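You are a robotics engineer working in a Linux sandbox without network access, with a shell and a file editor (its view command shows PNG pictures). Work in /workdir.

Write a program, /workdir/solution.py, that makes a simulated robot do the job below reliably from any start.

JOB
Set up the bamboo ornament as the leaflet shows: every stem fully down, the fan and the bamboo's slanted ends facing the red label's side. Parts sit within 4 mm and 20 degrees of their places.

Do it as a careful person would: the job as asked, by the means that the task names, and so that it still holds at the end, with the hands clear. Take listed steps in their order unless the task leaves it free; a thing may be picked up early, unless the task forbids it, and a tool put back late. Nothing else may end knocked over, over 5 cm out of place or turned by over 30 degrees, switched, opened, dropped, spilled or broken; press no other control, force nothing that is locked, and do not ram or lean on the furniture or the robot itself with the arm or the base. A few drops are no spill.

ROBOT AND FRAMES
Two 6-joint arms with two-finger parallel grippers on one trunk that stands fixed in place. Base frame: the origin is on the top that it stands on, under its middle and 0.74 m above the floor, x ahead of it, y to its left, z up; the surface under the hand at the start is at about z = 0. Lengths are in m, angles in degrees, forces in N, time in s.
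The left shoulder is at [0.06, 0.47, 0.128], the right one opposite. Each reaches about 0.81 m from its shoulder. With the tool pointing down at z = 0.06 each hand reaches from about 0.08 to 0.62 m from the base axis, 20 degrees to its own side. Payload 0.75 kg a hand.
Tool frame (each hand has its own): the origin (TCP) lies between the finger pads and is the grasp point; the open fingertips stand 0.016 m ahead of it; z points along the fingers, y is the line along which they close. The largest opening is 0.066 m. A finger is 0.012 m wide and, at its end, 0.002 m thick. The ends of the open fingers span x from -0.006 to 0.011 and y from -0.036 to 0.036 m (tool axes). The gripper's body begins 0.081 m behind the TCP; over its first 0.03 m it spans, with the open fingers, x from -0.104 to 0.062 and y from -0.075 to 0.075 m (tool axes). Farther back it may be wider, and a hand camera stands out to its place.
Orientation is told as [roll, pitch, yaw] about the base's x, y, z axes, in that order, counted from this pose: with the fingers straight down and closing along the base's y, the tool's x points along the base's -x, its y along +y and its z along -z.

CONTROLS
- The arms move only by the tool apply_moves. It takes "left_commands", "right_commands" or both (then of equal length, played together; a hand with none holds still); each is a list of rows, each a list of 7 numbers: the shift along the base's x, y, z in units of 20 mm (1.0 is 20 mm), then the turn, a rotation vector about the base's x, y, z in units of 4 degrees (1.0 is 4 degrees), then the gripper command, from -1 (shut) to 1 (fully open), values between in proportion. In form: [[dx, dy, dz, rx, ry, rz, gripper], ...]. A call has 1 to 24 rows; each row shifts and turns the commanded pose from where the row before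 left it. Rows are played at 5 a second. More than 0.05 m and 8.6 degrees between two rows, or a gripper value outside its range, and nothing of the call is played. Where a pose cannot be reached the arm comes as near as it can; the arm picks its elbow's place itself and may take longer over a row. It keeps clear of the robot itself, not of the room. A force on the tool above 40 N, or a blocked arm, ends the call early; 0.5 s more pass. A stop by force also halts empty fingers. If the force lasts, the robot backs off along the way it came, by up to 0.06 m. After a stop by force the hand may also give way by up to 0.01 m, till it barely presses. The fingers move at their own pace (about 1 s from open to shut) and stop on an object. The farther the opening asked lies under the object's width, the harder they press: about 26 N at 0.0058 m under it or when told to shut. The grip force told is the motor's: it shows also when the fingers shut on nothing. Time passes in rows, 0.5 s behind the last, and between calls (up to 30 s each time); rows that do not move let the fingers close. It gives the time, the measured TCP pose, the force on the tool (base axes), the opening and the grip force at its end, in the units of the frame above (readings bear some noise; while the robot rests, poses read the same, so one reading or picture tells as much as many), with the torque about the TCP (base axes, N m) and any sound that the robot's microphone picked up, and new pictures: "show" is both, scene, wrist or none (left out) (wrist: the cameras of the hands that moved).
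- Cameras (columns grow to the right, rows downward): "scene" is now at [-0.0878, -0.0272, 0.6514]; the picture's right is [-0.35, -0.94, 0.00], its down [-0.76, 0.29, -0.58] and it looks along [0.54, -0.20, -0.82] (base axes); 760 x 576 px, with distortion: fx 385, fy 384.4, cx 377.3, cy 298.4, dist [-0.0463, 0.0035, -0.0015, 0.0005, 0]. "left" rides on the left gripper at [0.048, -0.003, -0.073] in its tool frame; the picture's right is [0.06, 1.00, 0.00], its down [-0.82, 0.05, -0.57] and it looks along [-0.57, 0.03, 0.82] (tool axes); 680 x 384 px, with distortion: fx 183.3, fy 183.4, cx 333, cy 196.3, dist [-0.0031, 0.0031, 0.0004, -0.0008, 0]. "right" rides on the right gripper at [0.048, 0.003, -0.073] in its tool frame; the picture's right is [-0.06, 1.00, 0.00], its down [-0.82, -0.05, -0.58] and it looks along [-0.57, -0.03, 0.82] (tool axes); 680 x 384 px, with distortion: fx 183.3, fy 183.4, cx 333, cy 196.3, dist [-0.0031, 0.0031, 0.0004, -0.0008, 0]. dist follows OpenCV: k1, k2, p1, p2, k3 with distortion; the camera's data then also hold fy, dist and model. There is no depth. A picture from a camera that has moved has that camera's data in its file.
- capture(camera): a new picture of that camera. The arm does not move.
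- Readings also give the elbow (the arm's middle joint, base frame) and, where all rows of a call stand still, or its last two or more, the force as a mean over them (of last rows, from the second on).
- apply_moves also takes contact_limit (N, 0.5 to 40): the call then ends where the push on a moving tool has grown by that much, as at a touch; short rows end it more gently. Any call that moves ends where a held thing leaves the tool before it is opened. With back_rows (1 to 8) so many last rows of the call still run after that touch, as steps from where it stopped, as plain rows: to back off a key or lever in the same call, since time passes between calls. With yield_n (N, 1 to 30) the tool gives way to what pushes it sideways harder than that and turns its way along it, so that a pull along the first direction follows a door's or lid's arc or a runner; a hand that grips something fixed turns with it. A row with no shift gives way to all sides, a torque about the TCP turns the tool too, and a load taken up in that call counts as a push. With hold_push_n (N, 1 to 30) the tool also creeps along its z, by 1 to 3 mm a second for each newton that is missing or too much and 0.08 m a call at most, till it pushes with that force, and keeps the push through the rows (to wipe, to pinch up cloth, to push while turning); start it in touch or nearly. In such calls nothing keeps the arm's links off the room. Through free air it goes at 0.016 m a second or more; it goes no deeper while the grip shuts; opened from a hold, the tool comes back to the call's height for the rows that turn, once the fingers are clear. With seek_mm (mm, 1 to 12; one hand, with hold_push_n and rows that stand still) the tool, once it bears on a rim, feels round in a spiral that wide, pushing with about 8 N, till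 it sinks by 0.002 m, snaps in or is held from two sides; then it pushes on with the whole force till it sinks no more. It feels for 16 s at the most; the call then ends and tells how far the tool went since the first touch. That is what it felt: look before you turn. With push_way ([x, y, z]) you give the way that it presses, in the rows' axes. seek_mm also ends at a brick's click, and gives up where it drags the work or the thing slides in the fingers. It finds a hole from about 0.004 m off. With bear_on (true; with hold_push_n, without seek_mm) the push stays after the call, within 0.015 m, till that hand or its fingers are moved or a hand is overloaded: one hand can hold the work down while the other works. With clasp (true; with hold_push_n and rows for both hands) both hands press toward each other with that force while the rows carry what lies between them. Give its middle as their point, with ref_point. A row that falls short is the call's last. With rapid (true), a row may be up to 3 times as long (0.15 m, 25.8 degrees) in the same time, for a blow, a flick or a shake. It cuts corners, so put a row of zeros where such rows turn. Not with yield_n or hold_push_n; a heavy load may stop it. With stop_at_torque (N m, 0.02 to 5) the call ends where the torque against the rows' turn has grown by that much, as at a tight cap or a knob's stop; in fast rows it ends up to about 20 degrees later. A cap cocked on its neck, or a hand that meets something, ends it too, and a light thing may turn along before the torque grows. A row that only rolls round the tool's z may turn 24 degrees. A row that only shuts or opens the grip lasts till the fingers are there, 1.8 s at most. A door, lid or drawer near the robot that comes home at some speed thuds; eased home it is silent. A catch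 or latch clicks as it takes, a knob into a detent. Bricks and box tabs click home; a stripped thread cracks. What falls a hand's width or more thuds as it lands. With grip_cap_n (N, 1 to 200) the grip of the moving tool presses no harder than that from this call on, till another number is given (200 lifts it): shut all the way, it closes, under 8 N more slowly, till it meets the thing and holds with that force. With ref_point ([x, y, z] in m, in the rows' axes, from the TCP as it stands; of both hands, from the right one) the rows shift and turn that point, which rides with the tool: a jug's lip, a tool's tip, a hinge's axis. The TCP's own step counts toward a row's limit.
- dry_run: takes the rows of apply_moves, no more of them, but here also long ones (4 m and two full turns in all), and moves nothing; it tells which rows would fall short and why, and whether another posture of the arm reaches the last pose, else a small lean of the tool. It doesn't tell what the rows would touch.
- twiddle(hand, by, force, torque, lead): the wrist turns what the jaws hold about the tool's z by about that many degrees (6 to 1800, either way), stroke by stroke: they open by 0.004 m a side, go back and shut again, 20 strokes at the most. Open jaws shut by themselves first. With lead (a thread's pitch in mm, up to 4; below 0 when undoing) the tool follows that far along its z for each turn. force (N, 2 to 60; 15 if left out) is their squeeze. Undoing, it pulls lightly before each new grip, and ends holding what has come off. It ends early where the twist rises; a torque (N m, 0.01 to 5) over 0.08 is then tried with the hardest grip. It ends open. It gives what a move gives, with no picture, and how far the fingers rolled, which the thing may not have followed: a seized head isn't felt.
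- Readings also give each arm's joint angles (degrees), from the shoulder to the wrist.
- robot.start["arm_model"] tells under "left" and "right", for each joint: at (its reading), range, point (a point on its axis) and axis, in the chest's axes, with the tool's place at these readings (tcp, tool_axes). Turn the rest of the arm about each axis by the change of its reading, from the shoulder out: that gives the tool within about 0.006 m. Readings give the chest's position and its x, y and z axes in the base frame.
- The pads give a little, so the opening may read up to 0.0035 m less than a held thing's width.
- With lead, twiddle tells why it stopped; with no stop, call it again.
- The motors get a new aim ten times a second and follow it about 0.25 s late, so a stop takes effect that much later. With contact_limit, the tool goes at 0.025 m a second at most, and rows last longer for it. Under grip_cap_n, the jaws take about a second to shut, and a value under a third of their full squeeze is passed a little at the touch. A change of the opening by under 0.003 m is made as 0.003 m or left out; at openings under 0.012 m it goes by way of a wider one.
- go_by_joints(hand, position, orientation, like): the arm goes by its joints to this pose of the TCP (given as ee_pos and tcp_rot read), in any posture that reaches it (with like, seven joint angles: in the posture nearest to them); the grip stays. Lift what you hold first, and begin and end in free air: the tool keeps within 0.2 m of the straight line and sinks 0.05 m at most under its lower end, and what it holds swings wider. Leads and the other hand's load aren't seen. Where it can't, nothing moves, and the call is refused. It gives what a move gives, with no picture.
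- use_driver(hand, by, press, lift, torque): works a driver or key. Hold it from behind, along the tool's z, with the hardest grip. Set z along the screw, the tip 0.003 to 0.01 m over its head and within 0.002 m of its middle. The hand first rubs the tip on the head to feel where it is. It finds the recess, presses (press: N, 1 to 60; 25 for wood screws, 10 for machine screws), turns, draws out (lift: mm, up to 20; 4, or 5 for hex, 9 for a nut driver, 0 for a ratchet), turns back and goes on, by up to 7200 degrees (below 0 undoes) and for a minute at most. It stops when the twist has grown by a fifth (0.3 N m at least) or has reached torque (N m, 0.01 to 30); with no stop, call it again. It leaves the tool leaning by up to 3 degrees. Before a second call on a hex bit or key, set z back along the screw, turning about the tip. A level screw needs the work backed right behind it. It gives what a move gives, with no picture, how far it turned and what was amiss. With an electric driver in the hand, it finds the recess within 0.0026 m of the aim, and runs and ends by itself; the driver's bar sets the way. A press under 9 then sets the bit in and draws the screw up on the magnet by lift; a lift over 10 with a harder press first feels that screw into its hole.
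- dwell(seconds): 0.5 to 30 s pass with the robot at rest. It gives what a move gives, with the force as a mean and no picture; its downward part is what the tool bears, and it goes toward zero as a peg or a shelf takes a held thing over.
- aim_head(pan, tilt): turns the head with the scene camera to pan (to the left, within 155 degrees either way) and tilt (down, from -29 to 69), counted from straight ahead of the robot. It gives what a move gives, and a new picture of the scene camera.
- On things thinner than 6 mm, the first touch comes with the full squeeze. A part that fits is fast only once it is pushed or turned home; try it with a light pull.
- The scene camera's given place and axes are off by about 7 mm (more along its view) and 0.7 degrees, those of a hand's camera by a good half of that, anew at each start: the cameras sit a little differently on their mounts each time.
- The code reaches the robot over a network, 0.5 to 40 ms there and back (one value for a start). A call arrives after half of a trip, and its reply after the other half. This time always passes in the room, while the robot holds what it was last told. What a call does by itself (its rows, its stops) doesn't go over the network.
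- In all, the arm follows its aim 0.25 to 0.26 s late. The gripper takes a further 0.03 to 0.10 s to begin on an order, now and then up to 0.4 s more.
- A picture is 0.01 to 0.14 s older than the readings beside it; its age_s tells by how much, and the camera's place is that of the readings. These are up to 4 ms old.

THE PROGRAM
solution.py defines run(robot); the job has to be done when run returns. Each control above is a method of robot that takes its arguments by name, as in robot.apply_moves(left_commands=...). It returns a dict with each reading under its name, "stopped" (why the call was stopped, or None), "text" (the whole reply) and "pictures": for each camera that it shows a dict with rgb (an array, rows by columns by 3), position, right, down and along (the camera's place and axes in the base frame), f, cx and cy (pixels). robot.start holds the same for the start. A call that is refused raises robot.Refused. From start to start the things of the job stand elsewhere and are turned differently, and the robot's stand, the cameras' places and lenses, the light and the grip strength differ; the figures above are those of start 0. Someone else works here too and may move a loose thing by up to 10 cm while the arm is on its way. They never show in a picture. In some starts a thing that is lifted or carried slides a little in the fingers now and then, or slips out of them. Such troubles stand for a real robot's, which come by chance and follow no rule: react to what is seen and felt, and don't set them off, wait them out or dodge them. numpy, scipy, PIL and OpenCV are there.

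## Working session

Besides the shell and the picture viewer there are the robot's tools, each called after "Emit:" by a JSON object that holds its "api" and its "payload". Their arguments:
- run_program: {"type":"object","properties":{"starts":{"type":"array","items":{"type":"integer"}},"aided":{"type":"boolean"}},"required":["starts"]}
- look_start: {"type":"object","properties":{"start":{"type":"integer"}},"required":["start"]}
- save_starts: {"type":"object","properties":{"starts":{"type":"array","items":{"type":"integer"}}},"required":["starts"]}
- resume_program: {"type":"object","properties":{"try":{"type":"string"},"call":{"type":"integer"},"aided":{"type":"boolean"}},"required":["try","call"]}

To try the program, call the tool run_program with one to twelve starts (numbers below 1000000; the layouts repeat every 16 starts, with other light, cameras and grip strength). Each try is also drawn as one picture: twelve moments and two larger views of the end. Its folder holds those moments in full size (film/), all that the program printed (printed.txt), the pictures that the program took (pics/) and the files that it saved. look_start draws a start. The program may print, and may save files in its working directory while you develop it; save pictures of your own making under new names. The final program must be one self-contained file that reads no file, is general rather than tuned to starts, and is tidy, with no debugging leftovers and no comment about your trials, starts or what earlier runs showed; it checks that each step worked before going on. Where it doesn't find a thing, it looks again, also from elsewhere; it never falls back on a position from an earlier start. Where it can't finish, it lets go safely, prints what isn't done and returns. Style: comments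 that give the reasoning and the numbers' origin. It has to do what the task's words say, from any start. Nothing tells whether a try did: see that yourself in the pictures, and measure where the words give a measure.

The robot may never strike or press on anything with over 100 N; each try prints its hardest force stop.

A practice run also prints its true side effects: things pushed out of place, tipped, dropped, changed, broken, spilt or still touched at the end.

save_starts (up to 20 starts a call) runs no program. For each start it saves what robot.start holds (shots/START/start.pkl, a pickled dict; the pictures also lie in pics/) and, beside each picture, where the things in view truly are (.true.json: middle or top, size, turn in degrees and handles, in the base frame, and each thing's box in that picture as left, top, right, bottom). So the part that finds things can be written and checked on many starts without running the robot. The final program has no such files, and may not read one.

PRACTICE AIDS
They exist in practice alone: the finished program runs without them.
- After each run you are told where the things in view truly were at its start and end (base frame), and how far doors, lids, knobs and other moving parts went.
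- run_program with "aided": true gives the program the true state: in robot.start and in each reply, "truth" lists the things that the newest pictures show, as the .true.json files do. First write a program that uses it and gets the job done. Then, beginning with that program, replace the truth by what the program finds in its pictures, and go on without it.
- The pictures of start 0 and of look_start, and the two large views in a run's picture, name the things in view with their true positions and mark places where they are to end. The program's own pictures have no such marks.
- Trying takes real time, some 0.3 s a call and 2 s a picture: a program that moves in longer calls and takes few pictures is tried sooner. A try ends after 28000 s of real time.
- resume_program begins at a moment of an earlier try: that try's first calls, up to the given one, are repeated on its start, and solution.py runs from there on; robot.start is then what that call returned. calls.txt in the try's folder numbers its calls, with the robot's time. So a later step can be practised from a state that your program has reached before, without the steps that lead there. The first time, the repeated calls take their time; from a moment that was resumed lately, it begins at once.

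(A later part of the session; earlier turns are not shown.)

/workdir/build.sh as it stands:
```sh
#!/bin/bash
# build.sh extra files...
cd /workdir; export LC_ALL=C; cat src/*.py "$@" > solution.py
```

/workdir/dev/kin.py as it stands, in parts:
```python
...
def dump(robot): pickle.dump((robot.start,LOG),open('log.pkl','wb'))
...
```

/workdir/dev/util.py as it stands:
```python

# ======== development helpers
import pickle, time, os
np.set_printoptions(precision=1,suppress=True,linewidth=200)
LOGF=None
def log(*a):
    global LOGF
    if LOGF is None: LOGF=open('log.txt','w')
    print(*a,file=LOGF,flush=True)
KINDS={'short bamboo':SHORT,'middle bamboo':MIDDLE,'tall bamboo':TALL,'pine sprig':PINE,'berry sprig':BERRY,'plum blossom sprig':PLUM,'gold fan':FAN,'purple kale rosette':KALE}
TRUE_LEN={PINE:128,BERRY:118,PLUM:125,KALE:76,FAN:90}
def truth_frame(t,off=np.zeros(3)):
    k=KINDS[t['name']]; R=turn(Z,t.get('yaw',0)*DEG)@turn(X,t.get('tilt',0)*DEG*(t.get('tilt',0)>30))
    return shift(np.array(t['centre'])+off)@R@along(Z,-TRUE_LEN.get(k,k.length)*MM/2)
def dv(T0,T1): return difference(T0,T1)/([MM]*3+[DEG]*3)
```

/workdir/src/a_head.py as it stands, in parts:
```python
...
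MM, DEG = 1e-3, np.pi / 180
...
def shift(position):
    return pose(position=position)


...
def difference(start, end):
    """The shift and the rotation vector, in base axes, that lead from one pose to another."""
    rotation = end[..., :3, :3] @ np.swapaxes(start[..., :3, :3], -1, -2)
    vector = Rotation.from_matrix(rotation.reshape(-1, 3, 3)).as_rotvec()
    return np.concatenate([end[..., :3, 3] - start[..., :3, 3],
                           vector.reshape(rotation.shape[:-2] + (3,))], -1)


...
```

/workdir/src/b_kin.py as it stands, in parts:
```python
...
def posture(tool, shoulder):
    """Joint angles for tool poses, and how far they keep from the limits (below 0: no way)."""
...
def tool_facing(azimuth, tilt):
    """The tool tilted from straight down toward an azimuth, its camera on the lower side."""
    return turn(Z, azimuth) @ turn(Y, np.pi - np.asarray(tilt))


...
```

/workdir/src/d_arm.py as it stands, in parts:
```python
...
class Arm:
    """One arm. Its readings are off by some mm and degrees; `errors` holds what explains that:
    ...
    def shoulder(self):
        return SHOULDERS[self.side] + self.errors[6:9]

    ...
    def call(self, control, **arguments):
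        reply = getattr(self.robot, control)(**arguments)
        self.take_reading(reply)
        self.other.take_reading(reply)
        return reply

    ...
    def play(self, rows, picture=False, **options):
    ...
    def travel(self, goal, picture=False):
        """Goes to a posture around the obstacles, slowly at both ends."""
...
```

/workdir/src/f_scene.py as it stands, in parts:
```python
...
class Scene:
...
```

View /workdir/v/m.png

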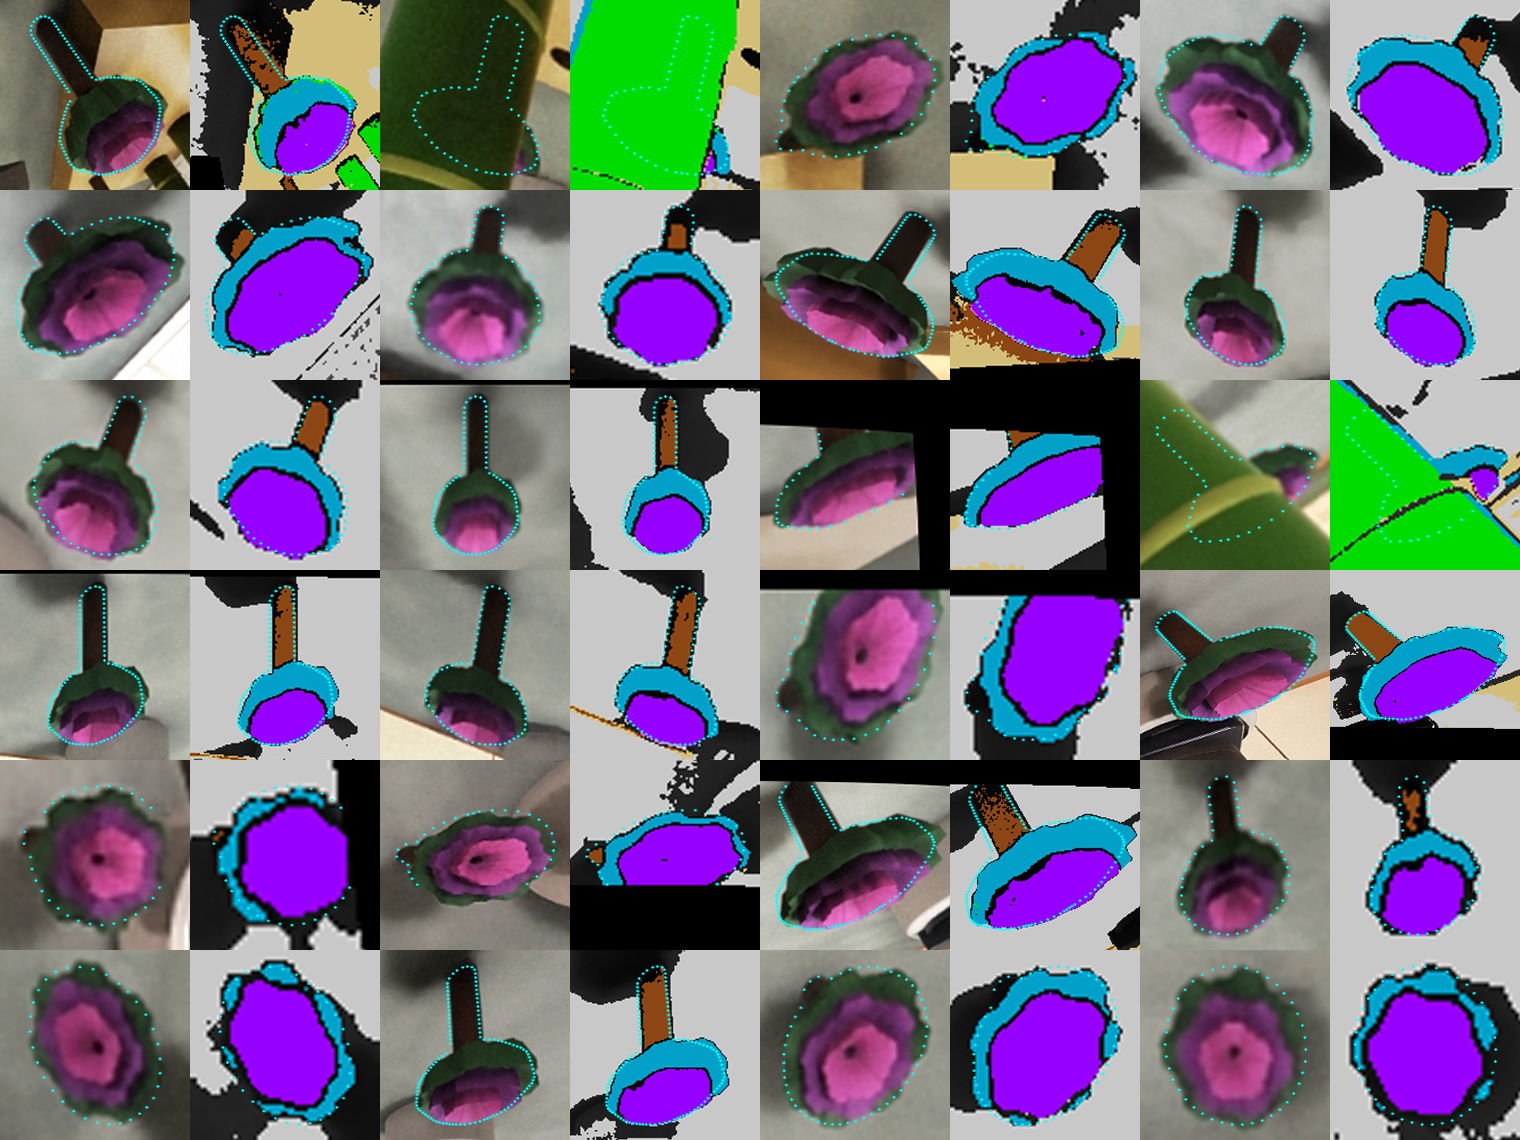

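```bash
cd /workdir; grep -v '^right\|^left' runs/007_start15/log.txt | cut -c1-170 | head -150
```

```text
cal [0.32, 0.24, 0.24, 0.37, 0.36, 0.29, 0.29, 0.31, 0.38, 0.3, 0.37, 0.29, 0.39, 0.32, 0.5, 0.32, 0.37] [ 311.2 -170.6] -87.87638530041588
truth ['ornament base', 'short bamboo', 'middle bamboo', 'tall bamboo', 'pine4', 'pine5', 'plum blossom sprig', 'berry sprig', 'purple kale rosette', 'gold fan', 'sprig s
===== short bamboo 7.369473189
 plan right short bamboo 1689 17 cost 8.38 3.82 0.06 h 95.0 tilt 60.0 deep -8.0 310 200
 plan left short bamboo 173 32 cost 8.19 2.38 1.47 h 95.0 tilt 50.0 deep -8.0 320 20
 pre [ 0.7 -4.9 -0.2 -2.5 -1.7 -0.7] (array([0., 0., 0.]), -142.0, 0, [0.006, 0.131])
   [-0.8  3.3  7.8 -0.5 -0.7  0.1]
   [ 1.5 -1.2 -1.9  0.1  0.  -0. ]
   [-0.1  0.8 -1.   0.3  0.2  0.3]
 grip 0.026 24.4 [-4.3  7.8  0.8] [-0.2  0.8 -0.6  0.1  0.1  0.2] (array([0., 0., 0.]), -142.0, 0, [0.006, 0.131])
 lift None 0.026 [-1.   1.4 -5.3] (array([ 0.7,  0.3, -0.2]), -142.0, 2, [0.034, 0.16])
 hover [-3.2 -0.  -2.7 -4.2  1.   0.2] (array([ 8.5, -4.7, -0.9]), -28.0, 4, [0.083, 0.211])
  foot 12 [-0.8 -1.9 -0.3] [  7.7 -19.9   1.9]
  foot 8 [-2.8 -2.4  7.6] [  6.3 -19.1   2.2]
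  foot 5 [-2.1  0.3  4.6] [  5.9 -19.7   1. ]
  foot 3 [-1.9  2.   3.7] [-3.4  6.3 -4.8]
 over (array([ 7.9, -4.7, -0.6]), -28.0, 1, [0.069, 0.195])
 seek 162.2 None [-0.1 -0.1 -3.7] [  5.5 -11.    9.3] (array([ 7.8, -5. ,  2.3]), -25.0, 5, [0.063, 0.191])
     ['the left tool went since the first touch: [-0.0024, 0.0053, -0.0033]'] ['stopped', 'text', 'time', 'the left tool went since the first touch', 'chest position', 'c
 after 164.9 (array([ 5.4, 48.1, -8.5]), 7.0, 88, [0.06, 0.1]) None [([0.302, -0.169, 0.034], -88.0)]
===== middle bamboo 9.000345356
 plan right middle bamboo 803 1313 cost 0.26 0.11 0.15 h 125.0 tilt 0.0 deep 0.0 180 180
 plan left middle bamboo 358 180 cost 5.23 0.82 0.58 h 125.0 tilt 50.0 deep 0.0 220 10
 pre [-0.   4.1  5.5  1.  -1.2  0.9] (array([0., 1., 0.]), -22.0, 0, [0.006, 0.161])
   [-2.8 -3.  -4.4 -0.7  0.   0.2]
   [ 0.3 -0.8 -1.6 -0.  -0.1 -0.1]
   [ 1.5 -0.2 -0.2  0.1 -0.1 -0. ]
 grip 0.0257 24.5 [-1.  -2.9  0.6] [ 1.2 -0.2 -0.3  0.  -0.2 -0. ] (array([1., 2., 0.]), -22.0, 1, [0.006, 0.161])
 lift None 0.0257 [-1.5 -3.6 -5. ] (array([1.4, 2.3, 0.3]), -21.0, 1, [0.041, 0.197])
 hover [-1.5 -4.6 -7.4  1.   1.6 -0.3] (array([ 6.8, 11.4,  0. ]), -86.0, 6, [0.089, 0.247])
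  foot 12 [ 0.2  0.7 10.9] [5.6 8.8 2.7]
  foot 8 [-0.4  0.5  8.6] [5.7 9.6 3.2]
  foot 5 [-0.7  0.7  5.9] [4.5 8.1 2.8]
  foot 3 [ 0.9 -0.4  4.8] [3.8 5.9 2.5]
 over (array([ 5.9, 17.9,  1.7]), -84.0, 17, [0.071, 0.228])
 seek 223.1 stopped in row 4 (right hand): it sank and bears again, or is held from two sides; the commanded pose is now the measured one [  7.4  -7.5 -13.1] [-3.5 -3.3 -
     ['the right tool went since the first touch: [0.0066, -0.0067, -0.008]', 'stopped in row 4 (right hand): it sank and bears again, or is held from two sides; the comm
 after 225.8 (array([102.6,  26.1, -89.5]), 6.0, 90, [-0.004, 0.031]) thud [([0.302, -0.169, 0.034], -88.0)]
===== tall bamboo 10.373294441
 plan right tall bamboo 827 556 cost 1.17 0.32 0.35 h 155.0 tilt 30.0 deep 0.0 90 90
 plan left tall bamboo 64 347 cost 2.33 0.07 1.25 h 155.0 tilt 60.0 deep 0.0 40 40
 pre [-3.4  0.  -9.3  1.2  1.4  1.1] (array([0., 1., 0.]), -57.0, 0, [0.006, 0.191])
   [ 6.3 -1.7 -0.6  0.2  0.5 -0.6]
   [ 0.9  0.6 -0.5 -0.6 -0.1 -0.3]
   [ 0.9  0.6 -0.5 -0.6 -0.1 -0.3]
 grip 0.0264 24.0 [ -1.3 -11.1  -0.9] [ 0.9  1.8  3.3  0.2 -0.2 -0.1] (array([ 2., -2.,  0.]), -57.0, 2, [0.006, 0.192])
 lift None 0.0264 [ -2.4 -14.9  -4.3] (array([ 1.3, -0.3,  0.2]), -58.0, 2, [0.046, 0.232])
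 hover [-3.4 -4.4 -0.7 -0.1  0.1 -0. ] (array([ 2.5,  2.3, -1.2]), -88.0, 2, [0.082, 0.268])
  foot 12 [ 1.2 -0.  11.1] [5.7 8.2 1.3]
  foot 8 [ 0.3 -2.   8.7] [4.1 5.3 1.6]
  foot 5 [1.  1.2 7.8] [3.3 4.1 2.7]
  foot 3 [ 0.3 -0.2  3.1] [3.4 3.1 1.6]
 over (array([ 2.6,  2.1, -1.5]), -88.0, 2, [0.067, 0.254])
 seek 276.8 None [ 4.9 -1.7 -3.8] [3.3 7.6 7. ] (array([0.2, 1.9, 2.3]), -88.0, 4, [0.064, 0.251])
     ['the right tool went since the first touch: [0.0012, -0.0058, -0.004]'] ['stopped', 'text', 'time', 'the right tool went since the first touch', 'chest position', '
 after 279.2 (array([  87. ,  -68.2, -104.5]), -178.0, 90, [-0.004, 0.031]) None [([0.302, -0.169, 0.034], -88.0)]
===== pine sprig 12.1534603
 plan right pine sprig 189 16 cost 6.09 1.3 3.12 h 93.5 tilt 70.0 deep -8.0 270 40
 plan left pine sprig 411 0 cost inf inf inf h 73.0 tilt 0.0 deep -8.0 0 0
 pre [ -1.1  -3.3 -12.7   2.2   1.5   0.9] (array([0., 0., 0.]), -7.0, 90, [0.0, 0.03])
   [ 3.6 -0.3 -1.8 -0.2 -0.1 -0.1]
   [ 1.3  0.6  0.2 -0.3 -0.6 -0.1]
   [ 1.3  0.6  0.2 -0.3 -0.6 -0.1]
 grip 0.0285 24.2 [-1.7 -2.7  3.2] [ 0.3  1.   0.5 -0.1 -0.2 -0. ] (array([ 6., -1.,  0.]), -7.0, 90, [-0.005, 0.035])
 lift None 0.0285 [ 0.2  0.6 -6.1] (array([ 5.9, -1.5, -0.3]), -7.0, 89, [0.025, 0.068])
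 hover [-1.5 -7.5 -1.9 -0.3 -1.8 -0.9] (array([6.4, 1. , 0.3]), 20.0, 2, [0.084, 0.213])
  foot 12 [-0.1 -1.3  6. ] [ 3.3 12.9 -1.2]
  foot 8 [ 0.6 -1.1  5.9] [ 1.5  6.9 -2.7]
  foot 5 [1.2 0.7 7. ] [ 4.9 12.8 -1.1]
  foot 3 [ 0.8 -0.1  4.3] [ 4.3 14.  -0.4]
 over (array([7.3, 0.1, 0.7]), 19.0, 0, [0.071, 0.199])
 seek 334.6 None [  3.    3.2 -33.3] [-6.6  2.3  9. ] (array([ 5.6, -0.7,  2.3]), 25.0, 3, [0.034, 0.164])
     ['the right tool went since the first touch: [0.0017, 0.0052, -0.002]'] ['stopped', 'text', 'time', 'the right tool went since the first touch', 'chest position', 'c
 after 337.2 (array([9.9, 3.7, 9. ]), 25.0, 6, [0.034, 0.165]) None [([0.302, -0.169, 0.034], -88.0)]
===== pine sprig 16.988648306
 plan right pine sprig 889 31 cost 2.79 1.0 0.12 h 83.25 tilt 70.0 deep -8.0 270 200
 plan left pine sprig 0 0 cost inf inf inf h 73.0 tilt 0.0 deep -8.0 0 0
 pre [ 3.4 -3.8 -4.9  1.1 -0.3  0.9] (array([0., 0., 0.]), -162.0, 90, [0.0, 0.03])
   [ 1.5 -0.8 -3.6 -0.7 -0.2  0.3]
   [-1.2  0.5 -1.1 -0.2  0.1 -0.4]
   [-0.9  0.8  0.4 -0.  -0.  -0.5]
 grip 0.0285 23.8 [ 0.4 -1.7  3.6] [-0.8  2.2  1.5  0.4  0.   0.3] (array([6., 2., 0.]), -163.0, 90, [-0.005, 0.035])
 lift None 0.0285 [-1.6 -0.4 -6.2] (array([ 6.8,  2. , -0.6]), -164.0, 91, [0.032, 0.075])
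 hover [ 1.6 -4.1  2.3 -0.2 -1.7  1. ] (array([7.2, 0.4, 0.2]), -133.0, 3, [0.08, 0.209])
  foot 12 [-2.3  3.3 12.8] [-7.6  0.   1.3]
  foot 8 [0.  0.1 8.5] [-6.9 -0.5 -0.5]
  foot 5 [2.  0.  7.6] [-4.3  1.   1.7]
  foot 3 [ 1.8 -0.3  4.7] [2.2 1.2 3.3]
 over (array([ 7.7, -0.2, -0.4]), -132.0, 1, [0.07, 0.198])
 seek 394.6 None [ -2.2   4.6 -31.7] [ 7.9 -2.3  4.6] (array([ 8.5, -0.8,  0.7]), -138.0, 4, [0.034, 0.164])
     ['the right tool went since the first touch: [-0.0047, 0.0031, -0.0009]'] ['stopped', 'text', 'time', 'the right tool went since the first touch', 'chest position', 
 after 398.2 (array([ 6.1, -0.4,  9. ]), -139.0, 0, [0.035, 0.163]) None [([0.302, -0.17, 0.034], -88.0)]
===== berry sprig 20.353885015
 plan right berry sprig 419 1163 cost 0.87 0.09 0.61 h 103.0 tilt 10.0 deep 0.0 10 130
 plan left berry sprig 0 0 cost inf inf inf h 73.0 tilt 0.0 deep -8.0 0 0
 pre [-5.   3.  -8.3  0.6 -2.1 -1.8] (array([0., 0., 0.]), -87.0, 0, [0.006, 0.123])
   [ 0.4 -0.3 -0.3 -0.4  0.2  0.2]
   [ 0.5 -1.2 -2.6  0.   0.5 -0. ]
   [ 0.8 -0.9 -0.4  0.2  0.3 -0.1]
 grip 0.0254 23.8 [-1.1  1.5  3.2] [ 1.5 -1.2  0.3  0.  -0.  -0.1] (array([4., 2., 0.]), -89.0, 3, [0.005, 0.124])
 lift None 0.0251 [-0.7  1.4 -5.5] (array([ 6. ,  2.3, -0.7]), -89.0, 3, [0.04, 0.159])
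 hover [-2.3  4.7 -0.8  0.1 -2.4  0.6] (array([ 6.4, -1.7, -0.3]), 30.0, 2, [0.083, 0.201])
  foot 12 [ 2.   3.8 13.5] [4.  2.1 3. ]
  foot 8 [-0.1 -0.5  5.3] [7.  5.1 2.3]
  foot 5 [-0.1 -0.4  5.1] [6.5 5.2 2.1]
  foot 3 [-0.3 -0.3  3. ] [6.8 4.9 2. ]
 over (array([ 6.5, -1.2, -0.5]), 30.0, 2, [0.068, 0.186])
 seek 450.2 stopped in row 4 (right hand): it sank and bears again, or is held from two sides; the commanded pose is now the measured one [  1.    2.3 -31.2] [0.4 0.  2.2
     ['the right tool went since the first touch: [-0.0033, 0.0058, -0.0305]', 'stopped in row 4 (right hand): it sank and bears again, or is held from two sides; the com
 after 453.1 (array([ 7. , -1.5,  9.5]), 27.0, 0, [0.035, 0.152]) None [([0.302, -0.17, 0.034], -88.0)]
===== plum blossom sprig 22.42078279
 plan right plum blossom sprig 358 1687 cost 0.76 0.09 0.5 h 111.0 tilt 10.0 deep 0.0 210 40
 plan left plum blossom sprig 361 0 cost inf inf inf h 73.0 tilt 0.0 deep -8.0 0 0
 pre [ -0.5  -6.1 -11.6  -1.3  -1.5  -0.4] (array([-1., -2.,  0.]), -86.0, 0, [0.006, 0.131])
   [-0.1  1.7  0.1 -0.3 -0.3 -0.1]
   [ 1.1  1.3  0.8 -0.1  0.1 -0.2]
   [-0.8 -0.9 -0.4  0.1 -0.1 -0.2]
 grip 0.0242 24.1 [-4.4  1.1 -0.1] [-1.  -0.9 -0.7  0.1 -0.1 -0.2] (array([5., 1., 0.]), -88.0, 5, [0.005, 0.133])
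 lift None 0.0242 [-1.2  1.9 -4.9] (array([ 4. ,  0.8, -0.1]), -88.0, 5, [0.045, 0.172])
 hover [-0.5 -0.4 -3.8  0.9 -2.3  0.5] (array([ 9.5,  0.9, -0.3]), 100.0, 3, [0.086, 0.212])
  foot 12 [ 2.4 -1.7  5.4] [6.6 9.8 2.1]
  foot 8 [ 1.8 -0.2  8.8] [6.5 9.7 2.3]
  foot 5 [ 0.9 -0.8  6.5] [5.5 9.5 1.3]
  foot 3 [0.9 1.5 4.8] [5.2 6.5 4.1]
 over (array([10.1,  0.9, -0. ]), 101.0, 4, [0.069, 0.197])
 seek 509.6 None [-5.3 10.1 -3.2] [-6.  -7.9  8.2] (array([ 8.8, -3. ,  2.7]), 101.0, 2, [0.064, 0.191])
     ['the right tool went since the first touch: [-0.0052, 0.008, -0.0045]'] ['stopped', 'text', 'time', 'the right tool went since the first touch', 'chest position', '
 after 512.4 (array([-46. , -92.4, -10.5]), -92.0, 90, [0.06, 0.095]) None [([0.302, -0.17, 0.034], -88.0)]
===== gold fan 25.866386447
 plan right gold fan 0 0 cost inf inf inf h 68.0 tilt 0.0 deep -8.0 0 0
 plan left gold fan 0 0 cost inf inf inf h 68.0 tilt 0.0 deep -8.0 0 0
===== kale rosette 26.232695364
 plan right kale rosette 109 341 cost 0.66 0.08 0.25 h 63.0 tilt 20.0 deep 0.0 20 100
 plan left kale rosette 2 7 cost 6.35 0.74 4.45 h 63.0 tilt 40.0 deep -8.0 80 70
 pre [ 0.7 -2.9 -1.4  2.3 -0.1 -0.6] (array([0., 0., 0.]), 156.0, 0, [0.0, 0.076])
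   [-1.   1.3 -2.8  0.1  0.3  0.1]
   [ 0.1 -0.5 -3.2 -0.9  0.2 -0.4]
   [-0.9 -0.8  1.3 -0.1  0.3  0. ]
 grip 0.0372 23.9 [-0.5  0.3 -0.1] [-1.1 -1.3  0.9 -0.2  0.3  0.1] (array([0., 2., 0.]), 157.0, 1, [0.0, 0.077])
 lift None 0.0372 [-0.5 -0.6 -5.5] (array([ 0.8, -0.3,  0.3]), 157.0, 2, [0.038, 0.116])
 hover [ 2.2 -3.5 -7.7  2.6 -0.5 -0.3] (array([12.5,  2.6, -0.7]), -7.0, 2, [0.089, 0.167])
  foot 12 [-0.8  1.1  8.3] [3.5 9.6 0.8]
  foot 8 [0.9 0.1 7.6] [3.  8.3 0.6]
  foot 5 [ 0.9 -0.1  6.1] [2.6 7.4 1.3]
  foot 3 [ 1.5 -0.6  5.7] [3.5 5.3 1.6]
 over (array([12.7,  2.8, -0.7]), -7.0, 2, [0.07, 0.148])
 seek 572.6 None [ 9.9  6.6 -1.1] [-0.2  9.7  7.9] (array([8.5, 1.7, 0.1]), -5.0, 8, [0.063, 0.144])
     ['the right tool went since the first touch: [0.0071, 0.0044, -0.0007]'] ['stopped', 'text', 'time', 'the right tool went since the first touch', 'chest position', '
 after 575.3 (array([ -3., -14.,  15.]), 151.0, 76, [0.045, 0.113]) None [([0.302, -0.17, 0.034], -88.0)]
```

```bash
cd /workdir; cat dev/e2.py dev/e3.py; cat an3.py an4.py an5.py; ls runs/004_start0 runs/005_start0 runs/006_start3
```

```text
def run(robot):
    try: main(robot)
    finally: dump(robot)
def main(robot):
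    a=A(robot,'right'); l=A(robot,'left')
    # pine close-ups
    P=np.array([.135,-.268,0])+[.006,-.004,0]
    a.go(P+[0,0,.2],toolR(70,0))
    a.go(P+[0,0,.06]-.01*U(100),toolR(100,-20),show='wrist',tag='pine1',hold=2)
    a.go(P+[0.04,0,.035],toolR(100,-20),show='wrist',tag='pine2',hold=2)
    a.go(P+[-0.03,0,.05],toolR(100,-20),show='wrist',tag='pine3',hold=2)
    a.go(P+[0,0,.22],toolR(70,0))
    # berry / plum
    B=np.array([.235,-.355,0])
    a.go(B+[0,0,.22],toolR(0,0),show='wrist',tag='sprigs top',hold=2)
    a.go(B+[-.03,0,.15],toolR(0,-10),show='wrist',tag='sprigs top',hold=2)
    a.go(B+[0,0,.22],toolR(0,0))
    a.go([.30,-.26,.24],toolR(90,0))
    a.go([.31,-.22,.22],toolR(150,0),show='wrist',tag='x',hold=2)
    a.go([.28,-.2,.25],toolR(55,0),show='wrist',tag='x',hold=2)
    # left: bamboos, kale, fan
    l.go([.25,.25,.28],toolR(-45,0))
    l.go([.2,.13,.24],toolR(-45,0),show='wrist',tag='l1',hold=2)
    l.go([.16,.15,.14],toolR(-45,15),show='wrist',tag='l2',hold=2)
    l.go([.15,.135,.085],toolR(-45,30),show='wrist',tag='l3',hold=2)
    l.go([.16,.15,.16],toolR(-45,15))
    l.go([.24,.07,.15],toolR(-15,35),show='wrist',tag='l4',hold=2)
    l.go([.22,.03,.13],toolR(-15,35),show='wrist',tag='l5',hold=2)
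    l.go([.22,.07,.25],toolR(-45,15))
    l.go([.315,.073,.22],toolR(-45,0),show='wrist',tag='l6',hold=2)
    l.go([.3,.1,.3],toolR(-45,20))
    # the left camera looks at the right gripper
    l.go([.28,.03,.30],toolR(-75,55),show='wrist',tag='g',hold=2)
    for roll in [0,-45,-90,-135,-170]:
        a.go([.30,-.12,.22],toolR(100,0,0)@Rot.from_euler('z',roll+45 if False else roll,degrees=True).as_matrix() if roll>-100 else toolR(55,0,roll+10),show='wrist',hold=2,tag=f'r{roll}')
        l.go(l.cp,show='both',tag=f'g{roll}')
def main(robot):
    th={t['name']:t for t in robot.start['truth']}
    b=np.array(th['ornament base']['centre']); b[2]=.066
    rng=np.random.default_rng(1)
    pts=np.array([[0,0,.016],[.062,0,-.07],[-.104,0,-.095],[0,.075,-.08],[0,-.075,-.08],[0,.04,.016],[0,-.04,.016],[0,0,-.23],[-.11,0,-.14],[.05,0,-.2],[-.05,0,-.2],[0,.05,-.2],[0,-.05,-.2]])
    def ok(q,S):
        p,R,E,W=chain(q,S)[:4]; X=np.vstack([p+pts@R.T,E+np.linspace(0,1,5)[:,None]*(W-E)-.04*Z])
        lo=np.where(X[:,1]>-.07,.22,.16)
        return (X[:,2]>lo).all() and ((X[:,0]<.46)|(X[:,2]>.31)).all() and (np.hypot(X[:,0],X[:,1])>.13).all() and (np.hypot(X[:,0]-S[0],X[:,1]-S[1])[:len(pts)]>.14).all()
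    for side,n in (('right',30),('left',12)):
        a=A(robot,side); home=a.q.copy()
        if side=='left': a.goq(ik(np.array([.3,.3,.32]),toolR(-30,0),a.S)[0])
        k=0; tries=0
        while k<n and tries<200000:
            tries+=1
            R=toolR(rng.uniform(-180,180),rng.uniform(0,70),rng.uniform(-180,180) if rng.random()<.5 else 0)
            ray=R@(np.array([-.3,0,.95])+[rng.uniform(-.15,.15),rng.uniform(-.6,.6),0]); ray/=np.linalg.norm(ray)
            if ray[2]>-.55: continue
            p=b-ray*rng.uniform(.15,.33)-R@[.048,0,-.073]
            q,f=ik(p,R,a.S)
            if not f or not ok(q,a.S) or q[4]<.3: continue
            if not all(ok(a.qc+t*(q-a.qc),a.S) for t in np.linspace(.1,1,16)): continue
            a.goq(q,hold=2,show='wrist',tag='cal'); k+=1
        q,f=ik(np.array([.3,a.S[1]*.6,.32]),toolR(-np.sign(a.S[1])*30,0),a.S); a.goq(q)
        if side=='right':
            q,f=ik(b+[0,-.05,.12],toolR(70,35),a.S); a.goq(q,hold=3)
            for j in range(6):
                for s in [1]*4+[-1]*8+[1]*4:
                    q=a.qc.copy(); q[j]+=s*np.radians(.25); a.goq(q,tag=f'j{j}',quiet=True)
            a.goq(home)
import pickle,sys
sys.path.insert(0,'dev'); from kin import *
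for r in ['006_start8','006_start3']:
    st,L=pickle.load(open(f'runs/{r}/log.pkl','rb'))
    for j in range(6):
        rows=[(qc,q,d) for t,s,qc,q,d in L if t==f'j{j}']
        qc0=rows[0][0][j]-np.radians(.25)
        tau=np.array([jac(q,SH['right']).T@np.r_[d['right_wrist_force'],d['right_ft_torque']] for qc,q,d in rows])
        print(r,j,'q  ',np.degrees([q[j]-qc0 for qc,q,d in rows]))
        print('           tau',tau[:,j])
        e=np.degrees([qc[j]-q[j] for qc,q,d in rows]); c=np.polyfit(e,tau[:,j],1); print('           Nm/deg',c,'res',np.std(tau[:,j]-np.polyval(c,e)).round(3))
import pickle,sys
from vis0 import *
sys.path.insert(0,'dev'); from kin import *
out={}
for r in ['006_start8','006_start3','006_start10']:
    st,L=pickle.load(open(f'runs/{r}/log.pkl','rb'))
    b=[t for t in st['truth'] if t['name']=='ornament base'][0]
    for side in ['right','left']:
        D=[]
        for t,s,qc,q,d in L:
            if t=='cal' and s==side and s in d['pictures']:
                c=campose(d['pictures'][s],b['centre'],b['yaw'])
                if c and c[2]>=6 and c[3]<.4:
                    tau=jac(q,SH[s]).T@np.r_[d[s+'_wrist_force'],d[s+'_ft_torque']]
                    D.append((q,c[0],c[1],camRt(d['pictures'][s]),tau,qc))
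        out[r,side]=D; print(r,side,len(D))
pickle.dump(out,open('v/cal.pkl','wb'))
import pickle,sys
from vis0 import *
sys.path.insert(0,'dev'); from kin import *
O=pickle.load(open('v/cal.pkl','rb'))
def grav(q,S):
    p,R,E,W=chain(q,S)[:4]; a,o,_,_=axes(q,S)
    ms=[(0.8,(S+E)/2+.2*(E-S),1),(.32,E+.4*(W-E),2),(.4,E+.85*(W-E),3),(.15,W+.04*R[:,2],4),(.6,p+R@[-.025,0,-.095],5)]
    return np.array([sum(np.cross(c-o[j],[0,0,-9.81*m])@a[j] for m,c,k in ms if k>=j) for j in range(6)])
for (r,side),D in O.items():
    if side=='left' and len(D)<5: continue
    S=SH[side]; G=[grav(d[0],S) for d in D]
    for mode in ['off','off+b','off+b+sag','off+b+sag+tau','off+b+brot+sag']:
        def res(x):
            out=[]
            for (q,Rc,tc,(Rg,tg),tau,qc),g in zip(D,G):
                p,R=fk(q,S); Mr=R.T@Rg; Mt=(tg-p)@R
                Mr=M0r; Mt=M0t
                q2=q+x[:6]+('sag' in mode)*x[12:18]*g+('tau' in mode)*x[24:30]*tau
                p,R=fk(q2,S); Rb=Rot.from_rotvec(np.r_[x[21:23],0]*('brot' in mode)).as_matrix(); p=Rb@(p-S)+S+x[18:21]*('+b' in mode); R=Rb@R
                R2=R@Rot.from_rotvec(x[9:12]).as_matrix()@Mr; t2=p+R@(Mt+x[6:9])
                dr=Rot.from_matrix(R2@Rc.T); bc=np.array([.22,-.17,.066])
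                out.append(np.r_[(t2+dr.apply(bc-tc)-bc)*1000,dr.as_rotvec(degrees=True)*2])
            return np.r_[np.concatenate(out),x[:6]/.05*.3,x[6:9]/.004*.3,x[9:12]/.007*.3,x[12:18]/.02*.3,x[18:21]/.008*.3,x[21:24]/.02*.3,x[24:]/.01*.3]
        Ms=[(fk(d[0],S)[1].T@d[3][0],(d[3][1]-fk(d[0],S)[0])@fk(d[0],S)[1]) for d in D]; M0r=Rot.from_matrix([m[0] for m in Ms]).mean().as_matrix(); M0t=np.mean([m[1] for m in Ms],0)
        s=least_squares(res,np.zeros(30),loss='soft_l1',x_scale=.01); x=s.x; rr=s.fun[:len(D)*6].reshape(-1,6)/[1,1,1,2,2,2]
        print(r,side,f'{mode:15}',np.median(np.abs(rr),0)*1.48,'dq',np.degrees(x[:6]),'m',x[6:9]*1000,np.degrees(x[9:12]),'b',x[18:21]*1000,*(['sag',np.degrees(x[12:18])] if 'sag' in mode else []),*(['tau',np.degrees(x[24:])] if 'tau' in mode else []),*([np.degrees(x[21:23])] if 'brot' in mode else []))
runs/004_start0:
calls.txt
film
film.png
log.pkl
pics
printed.txt
solution.py

runs/005_start0:
calls.txt
film
film.png
log.pkl
pics
printed.txt
solution.py

runs/006_start3:
calls.txt
film
film.png
log.pkl
pics
printed.txt
solution.py
```

```bash
cd /workdir; python an3.py 2>&1 | cut -c1-200
```

```text
006_start8 0 q   [-0.02 -0.06  0.3   0.56  0.58  0.55  0.52  0.07 -0.16 -0.64 -0.58 -0.93 -1.04 -0.95 -0.64 -0.63]
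           tau [-0.64 -0.06 -0.78 -1.   -0.38  0.41  0.28  0.51  0.21  0.34  0.23  0.67 -0.03 -0.59 -0.46 -0.26]
           Nm/deg [-1.31  0.15] res 0.331
006_start8 1 q   [-0.34 -0.35  0.14  0.31  0.29  0.26  0.04 -0.   -0.16 -0.51 -0.65 -1.05 -1.04 -1.05 -0.82 -0.68]
           tau [-0.43 -0.4  -0.17 -0.74 -0.19  0.01 -0.01  0.49  0.62  0.27  0.52  0.44  0.03 -0.41 -0.66 -0.54]
           Nm/deg [-1.32  0.39] res 0.152
006_start8 2 q   [0.64 0.83 1.08 1.47 1.4  1.4  1.39 1.22 0.71 0.58 0.21 0.16 0.11 0.11 0.07 0.28]
           tau [-1.87 -0.43 -1.32 -1.38  0.03  2.34  2.54  2.1   1.85  2.78  2.67  2.28  1.59  0.46 -1.38 -1.54]
           Nm/deg [-4.86 -2.87] res 0.568
006_start8 3 q   [ 0.96  0.73  0.73  1.96  1.88  2.01  0.61  0.62  0.21  0.26  0.13 -0.2  -0.53 -0.53 -0.48 -0.28]
           tau [ 0.06 -0.19 -0.07  0.29  0.33  0.39 -0.22 -0.1   0.04  0.02  0.05 -0.12 -0.3  -0.2  -0.04 -0.19]
           Nm/deg [-0.32 -0.17] res 0.124
006_start8 4 q   [ 0.43  0.54  0.79  0.86  0.86  0.85  0.27  0.22  0.22 -0.5  -0.6  -0.58 -0.68 -0.71 -0.44 -0.18]
           tau [ 0.39 -0.25 -0.1  -0.26 -0.29  0.42 -0.49 -0.34  0.52 -0.72 -0.2   0.52 -0.46 -0.74 -0.35 -0.42]
           Nm/deg [-1.61 -0.31] res 0.236
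006_start8 5 q   [-0.64 -0.19 -0.16 -0.16 -0.38 -0.17  0.05  0.05  0.05 -0.95 -0.95 -0.92 -1.02 -1.02 -1.1  -1.1 ]
           tau [-0.03 -0.11 -0.17 -0.16 -0.2  -0.16  0.02  0.05  0.03  0.09  0.09  0.17 -0.02  0.03 -0.16 -0.17]
           Nm/deg [-0.21  0.07] res 0.062
006_start3 0 q   [ 0.25  0.39  0.71  0.67  0.65  0.68  0.17 -0.26 -0.31 -0.45 -0.53 -0.97 -1.02 -0.94 -0.63 -0.69]
           tau [-0.79  0.13 -0.62 -0.57 -0.01  0.11  0.69  0.71 -0.22  0.46  0.02 -0.61 -0.75 -0.22 -0.6  -0.34]
           Nm/deg [-0.47 -0.1 ] res 0.464
006_start3 1 q   [-0.02  0.11  0.63  0.67  0.68  0.71  0.32  0.21 -0.51 -0.52 -0.65 -0.93 -0.9  -0.66 -0.56 -0.39]
           tau [-0.48 -0.22 -0.26 -0.52 -0.07  0.31  0.03  0.22 -0.23  0.26  0.25  0.16 -0.05 -0.04 -0.5  -0.59]
           Nm/deg [-1.33  0.04] res 0.131
006_start3 2 q   [ 0.39  0.54  0.61  0.8   0.78  0.84  0.79  0.72  0.73  0.33  0.31  0.08 -0.09  0.05  0.02  0.2 ]
           tau [-1.8  -1.83 -2.18 -1.93  0.3   0.43  1.14  0.57  1.39  2.83  1.29  2.26  0.48 -1.59 -1.88 -2.48]
           Nm/deg [-3.33 -1.66] res 1.003
006_start3 3 q   [0.84 0.84 1.23 1.52 1.53 1.11 0.97 1.09 0.86 0.46 0.21 0.21 0.23 0.23 0.35 0.21]
           tau [ 0.11 -0.16  0.13  0.24  0.22 -0.17  0.05  0.39  0.2  -0.04  0.24  0.3   0.3   0.19 -0.1   0.05]
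           Nm/deg [-0.35 -0.14] res 0.132
006_start3 4 q   [-0.    0.12  0.71  0.93  1.    1.02  0.64  0.43  0.09 -0.61 -0.56 -0.56 -0.64 -0.63 -0.17 -0.17]
           tau [ 0.2  -0.51 -0.15  0.56 -0.37  0.12 -0.17 -0.5   0.57 -0.87 -0.11 -0.16 -0.36 -0.41  0.3  -0.75]
           Nm/deg [-0.37 -0.2 ] res 0.399
006_start3 5 q   [-0.82  0.1   0.13  0.75  0.83  0.49  0.31  0.42 -0.5  -0.48 -1.39 -1.53 -1.53 -1.53 -1.53 -1.53]
           tau [-0.   -0.06 -0.04 -0.09 -0.06  0.03  0.08  0.08  0.06  0.02  0.05  0.07  0.    0.06 -0.12 -0.14]
           Nm/deg [-0.06  0.03] res 0.061
```

```bash
cd /workdir; cat > dev/e6.py <<'EOF'
def run(robot):
    scene=Scene(); arms=[Arm(robot,s,scene) for s in('right','left')]; arms[0].other,arms[1].other=arms[1],arms[0]
    L=[]; rng=np.random.default_rng(0)
    def go(arm,steps,tag,**k):
        rows=[[*map(float,np.asarray(s)/([20*MM]*3+[4*DEG]*3)),1.0] for s in steps]
        r=arm.play(rows,**k); L.append((arm.side,tag,np.sum(steps,0),arm.reading,arm.force,r['time'],r['stopped']))
    def dwell(arm):
        r=arm.call('dwell',seconds=1.5); L.append((arm.side,'dwell',np.zeros(6),arm.reading,arm.force,r['time'],None))
    d=lambda x,y,z:np.r_[x,y,z,0,0,0]*MM
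    try:
      for arm,T in zip(arms,(shift([.28,-.17,.25])@tool_facing(60*DEG,20*DEG),shift([.28,-.1,.25])@tool_facing(-70*DEG,55*DEG))):
        arm.travel(posture(T,arm.shoulder)[0]); go(arm,[d(0,0,0)],'start'); dwell(arm); dwell(arm)
        for mode in ('one','slow','hold','dither','limit'):
            for n in range(3):
                for z in (-8,-4,-4,-4,-4,24):
                    s=d(0,0,z)
                    if z>0: s=difference(arm.tool,T); go(arm,[s/3]*3,'up'); continue
                    if mode=='one': go(arm,[s],mode)
                    if mode=='slow': go(arm,[s/-z]*-z,mode)
                    if mode=='hold': go(arm,[s]+[0*s]*4,mode)
                    if mode=='dither':
                        w=np.r_[1,1,1,6,6,6]*MM*2; go(arm,[s+w,-2*w,1.6*w,-1.1*w,.7*w,-.2*w],mode)
                    if mode=='limit': go(arm,[s],mode,contact_limit=6)
                if n==0: dwell(arm)
        for n in range(30):
            s=difference(arm.tool,T); go(arm,[s],'servo')
        s=np.sign(arm.shoulder[1]); arm.travel(posture(shift([.27,s*.47,.36])@tool_facing(0,0),arm.shoulder)[0])
    finally: pickle.dump(L,open('servo.pkl','wb'))
EOF
./build.sh dev/util.py dev/e6.py
```

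```text
(no output)
```

Emit:
{"api": "run_program", "payload": {"starts": [0,3], "aided": true}}

```text
start 0: the program ran to its end; ended at 310 s after 260 calls; force stops 0; side effects: none; picture: runs/010_start0/film.png
truly, at the start (base frame, m): ornament base middle [0.3, -0.157, 0.034], turned -109.0 degrees; short bamboo middle [0.315, 0.073, 0.069], turned -118.0 degrees; middle bamboo middle [0.335, 0.021, 0.084], turned 2.0 degrees; tall bamboo middle [0.295, 0.124, 0.099], turned -33.0 degrees; pine sprig middle [0.382, -0.34, 0.015], turned 10.0 degrees; pine sprig middle [0.135, -0.268, 0.015], turned -168.0 degrees; plum blossom sprig middle [0.233, -0.391, 0.069], turned -92.0 degrees; berry sprig middle [0.235, -0.319, 0.065], turned -92.0 degrees; purple kale rosette middle [0.19, 0.094, 0.038], turned -163.0 degrees; gold fan middle [0.26, 0.008, 0.051], turned -28.0 degrees; wiring chart middle [0.601, 0.54, 0.163], turned -90.0 degrees; sprig stand middle [0.272, -0.356, 0.014], turned -92.0 degrees; blue plug middle [0.328, 0.392, 0.007], turned -90.0 degrees; yellow plug middle [0.33, 0.336, 0.007], turned -90.0 degrees; yellow plug middle [0.33, 0.216, 0.007], turned -90.0 degrees; yellow lead middle [0.22, 0.276, 0.003]
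truly, at the end (base frame, m): ornament base middle [0.3, -0.157, 0.034], turned -109.0 degrees; short bamboo middle [0.315, 0.073, 0.069], turned -118.0 degrees; middle bamboo middle [0.335, 0.021, 0.084], turned 2.0 degrees; tall bamboo middle [0.295, 0.124, 0.099], turned -33.0 degrees; pine sprig middle [0.382, -0.34, 0.015], turned 10.0 degrees; pine sprig middle [0.135, -0.268, 0.015], turned -168.0 degrees; plum blossom sprig middle [0.233, -0.391, 0.069], turned -92.0 degrees; berry sprig middle [0.235, -0.319, 0.065], turned -92.0 degrees; purple kale rosette middle [0.19, 0.094, 0.038], turned -163.0 degrees; gold fan middle [0.26, 0.008, 0.051], turned -28.0 degrees; sprig stand middle [0.272, -0.356, 0.014], turned -92.0 degrees; blue plug middle [0.328, 0.392, 0.007], turned -90.0 degrees; yellow plug middle [0.33, 0.336, 0.007], turned -90.0 degrees; wiring chart middle [0.601, 0.54, 0.163], turned -90.0 degrees; yellow lead middle [0.22, 0.276, 0.003]

start 3: the program ran to its end; ended at 309 s after 260 calls; force stops 0; side effects: none; picture: runs/010_start3/film.png
truly, at the start (base frame, m): ornament base middle [0.212, -0.186, 0.034], turned -24.0 degrees; short bamboo middle [0.367, 0.023, 0.069], turned -134.0 degrees; middle bamboo middle [0.372, -0.032, 0.084], turned -14.0 degrees; tall bamboo middle [0.361, 0.077, 0.099], turned -49.0 degrees; pine sprig middle [0.389, -0.221, 0.015], turned -151.0 degrees; pine sprig middle [0.23, -0.524, 0.015], turned 70.0 degrees; plum blossom sprig middle [0.344, -0.422, 0.069], turned -91.0 degrees; berry sprig middle [0.346, -0.35, 0.065], turned -91.0 degrees; purple kale rosette middle [0.201, -0.037, 0.038], turned 66.0 degrees; gold fan middle [0.296, -0.025, 0.051], turned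 -44.0 degrees; sprig stand middle [0.383, -0.387, 0.014], turned -91.0 degrees; wiring chart middle [0.651, 0.49, 0.163], turned -90.0 degrees; blue plug middle [0.378, 0.342, 0.007], turned -90.0 degrees; yellow plug middle [0.38, 0.286, 0.007], turned -90.0 degrees; yellow lead middle [0.27, 0.226, 0.003]; yellow plug middle [0.38, 0.166, 0.007], turned -90.0 degrees
truly, at the end (base frame, m): ornament base middle [0.212, -0.186, 0.034], turned -24.0 degrees; short bamboo middle [0.367, 0.023, 0.069], turned -134.0 degrees; middle bamboo middle [0.372, -0.032, 0.084], turned -14.0 degrees; tall bamboo middle [0.361, 0.077, 0.099], turned -49.0 degrees; pine sprig middle [0.389, -0.221, 0.015], turned -151.0 degrees; pine sprig middle [0.23, -0.524, 0.015], turned 70.0 degrees; plum blossom sprig middle [0.344, -0.422, 0.069], turned -91.0 degrees; berry sprig middle [0.346, -0.35, 0.065], turned -91.0 degrees; purple kale rosette middle [0.201, -0.037, 0.038], turned 66.0 degrees; gold fan middle [0.296, -0.025, 0.051], turned -44.0 degrees; sprig stand middle [0.383, -0.387, 0.014], turned -91.0 degrees; blue plug middle [0.378, 0.342, 0.007], turned -90.0 degrees; yellow plug middle [0.38, 0.286, 0.007], turned -90.0 degrees
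```

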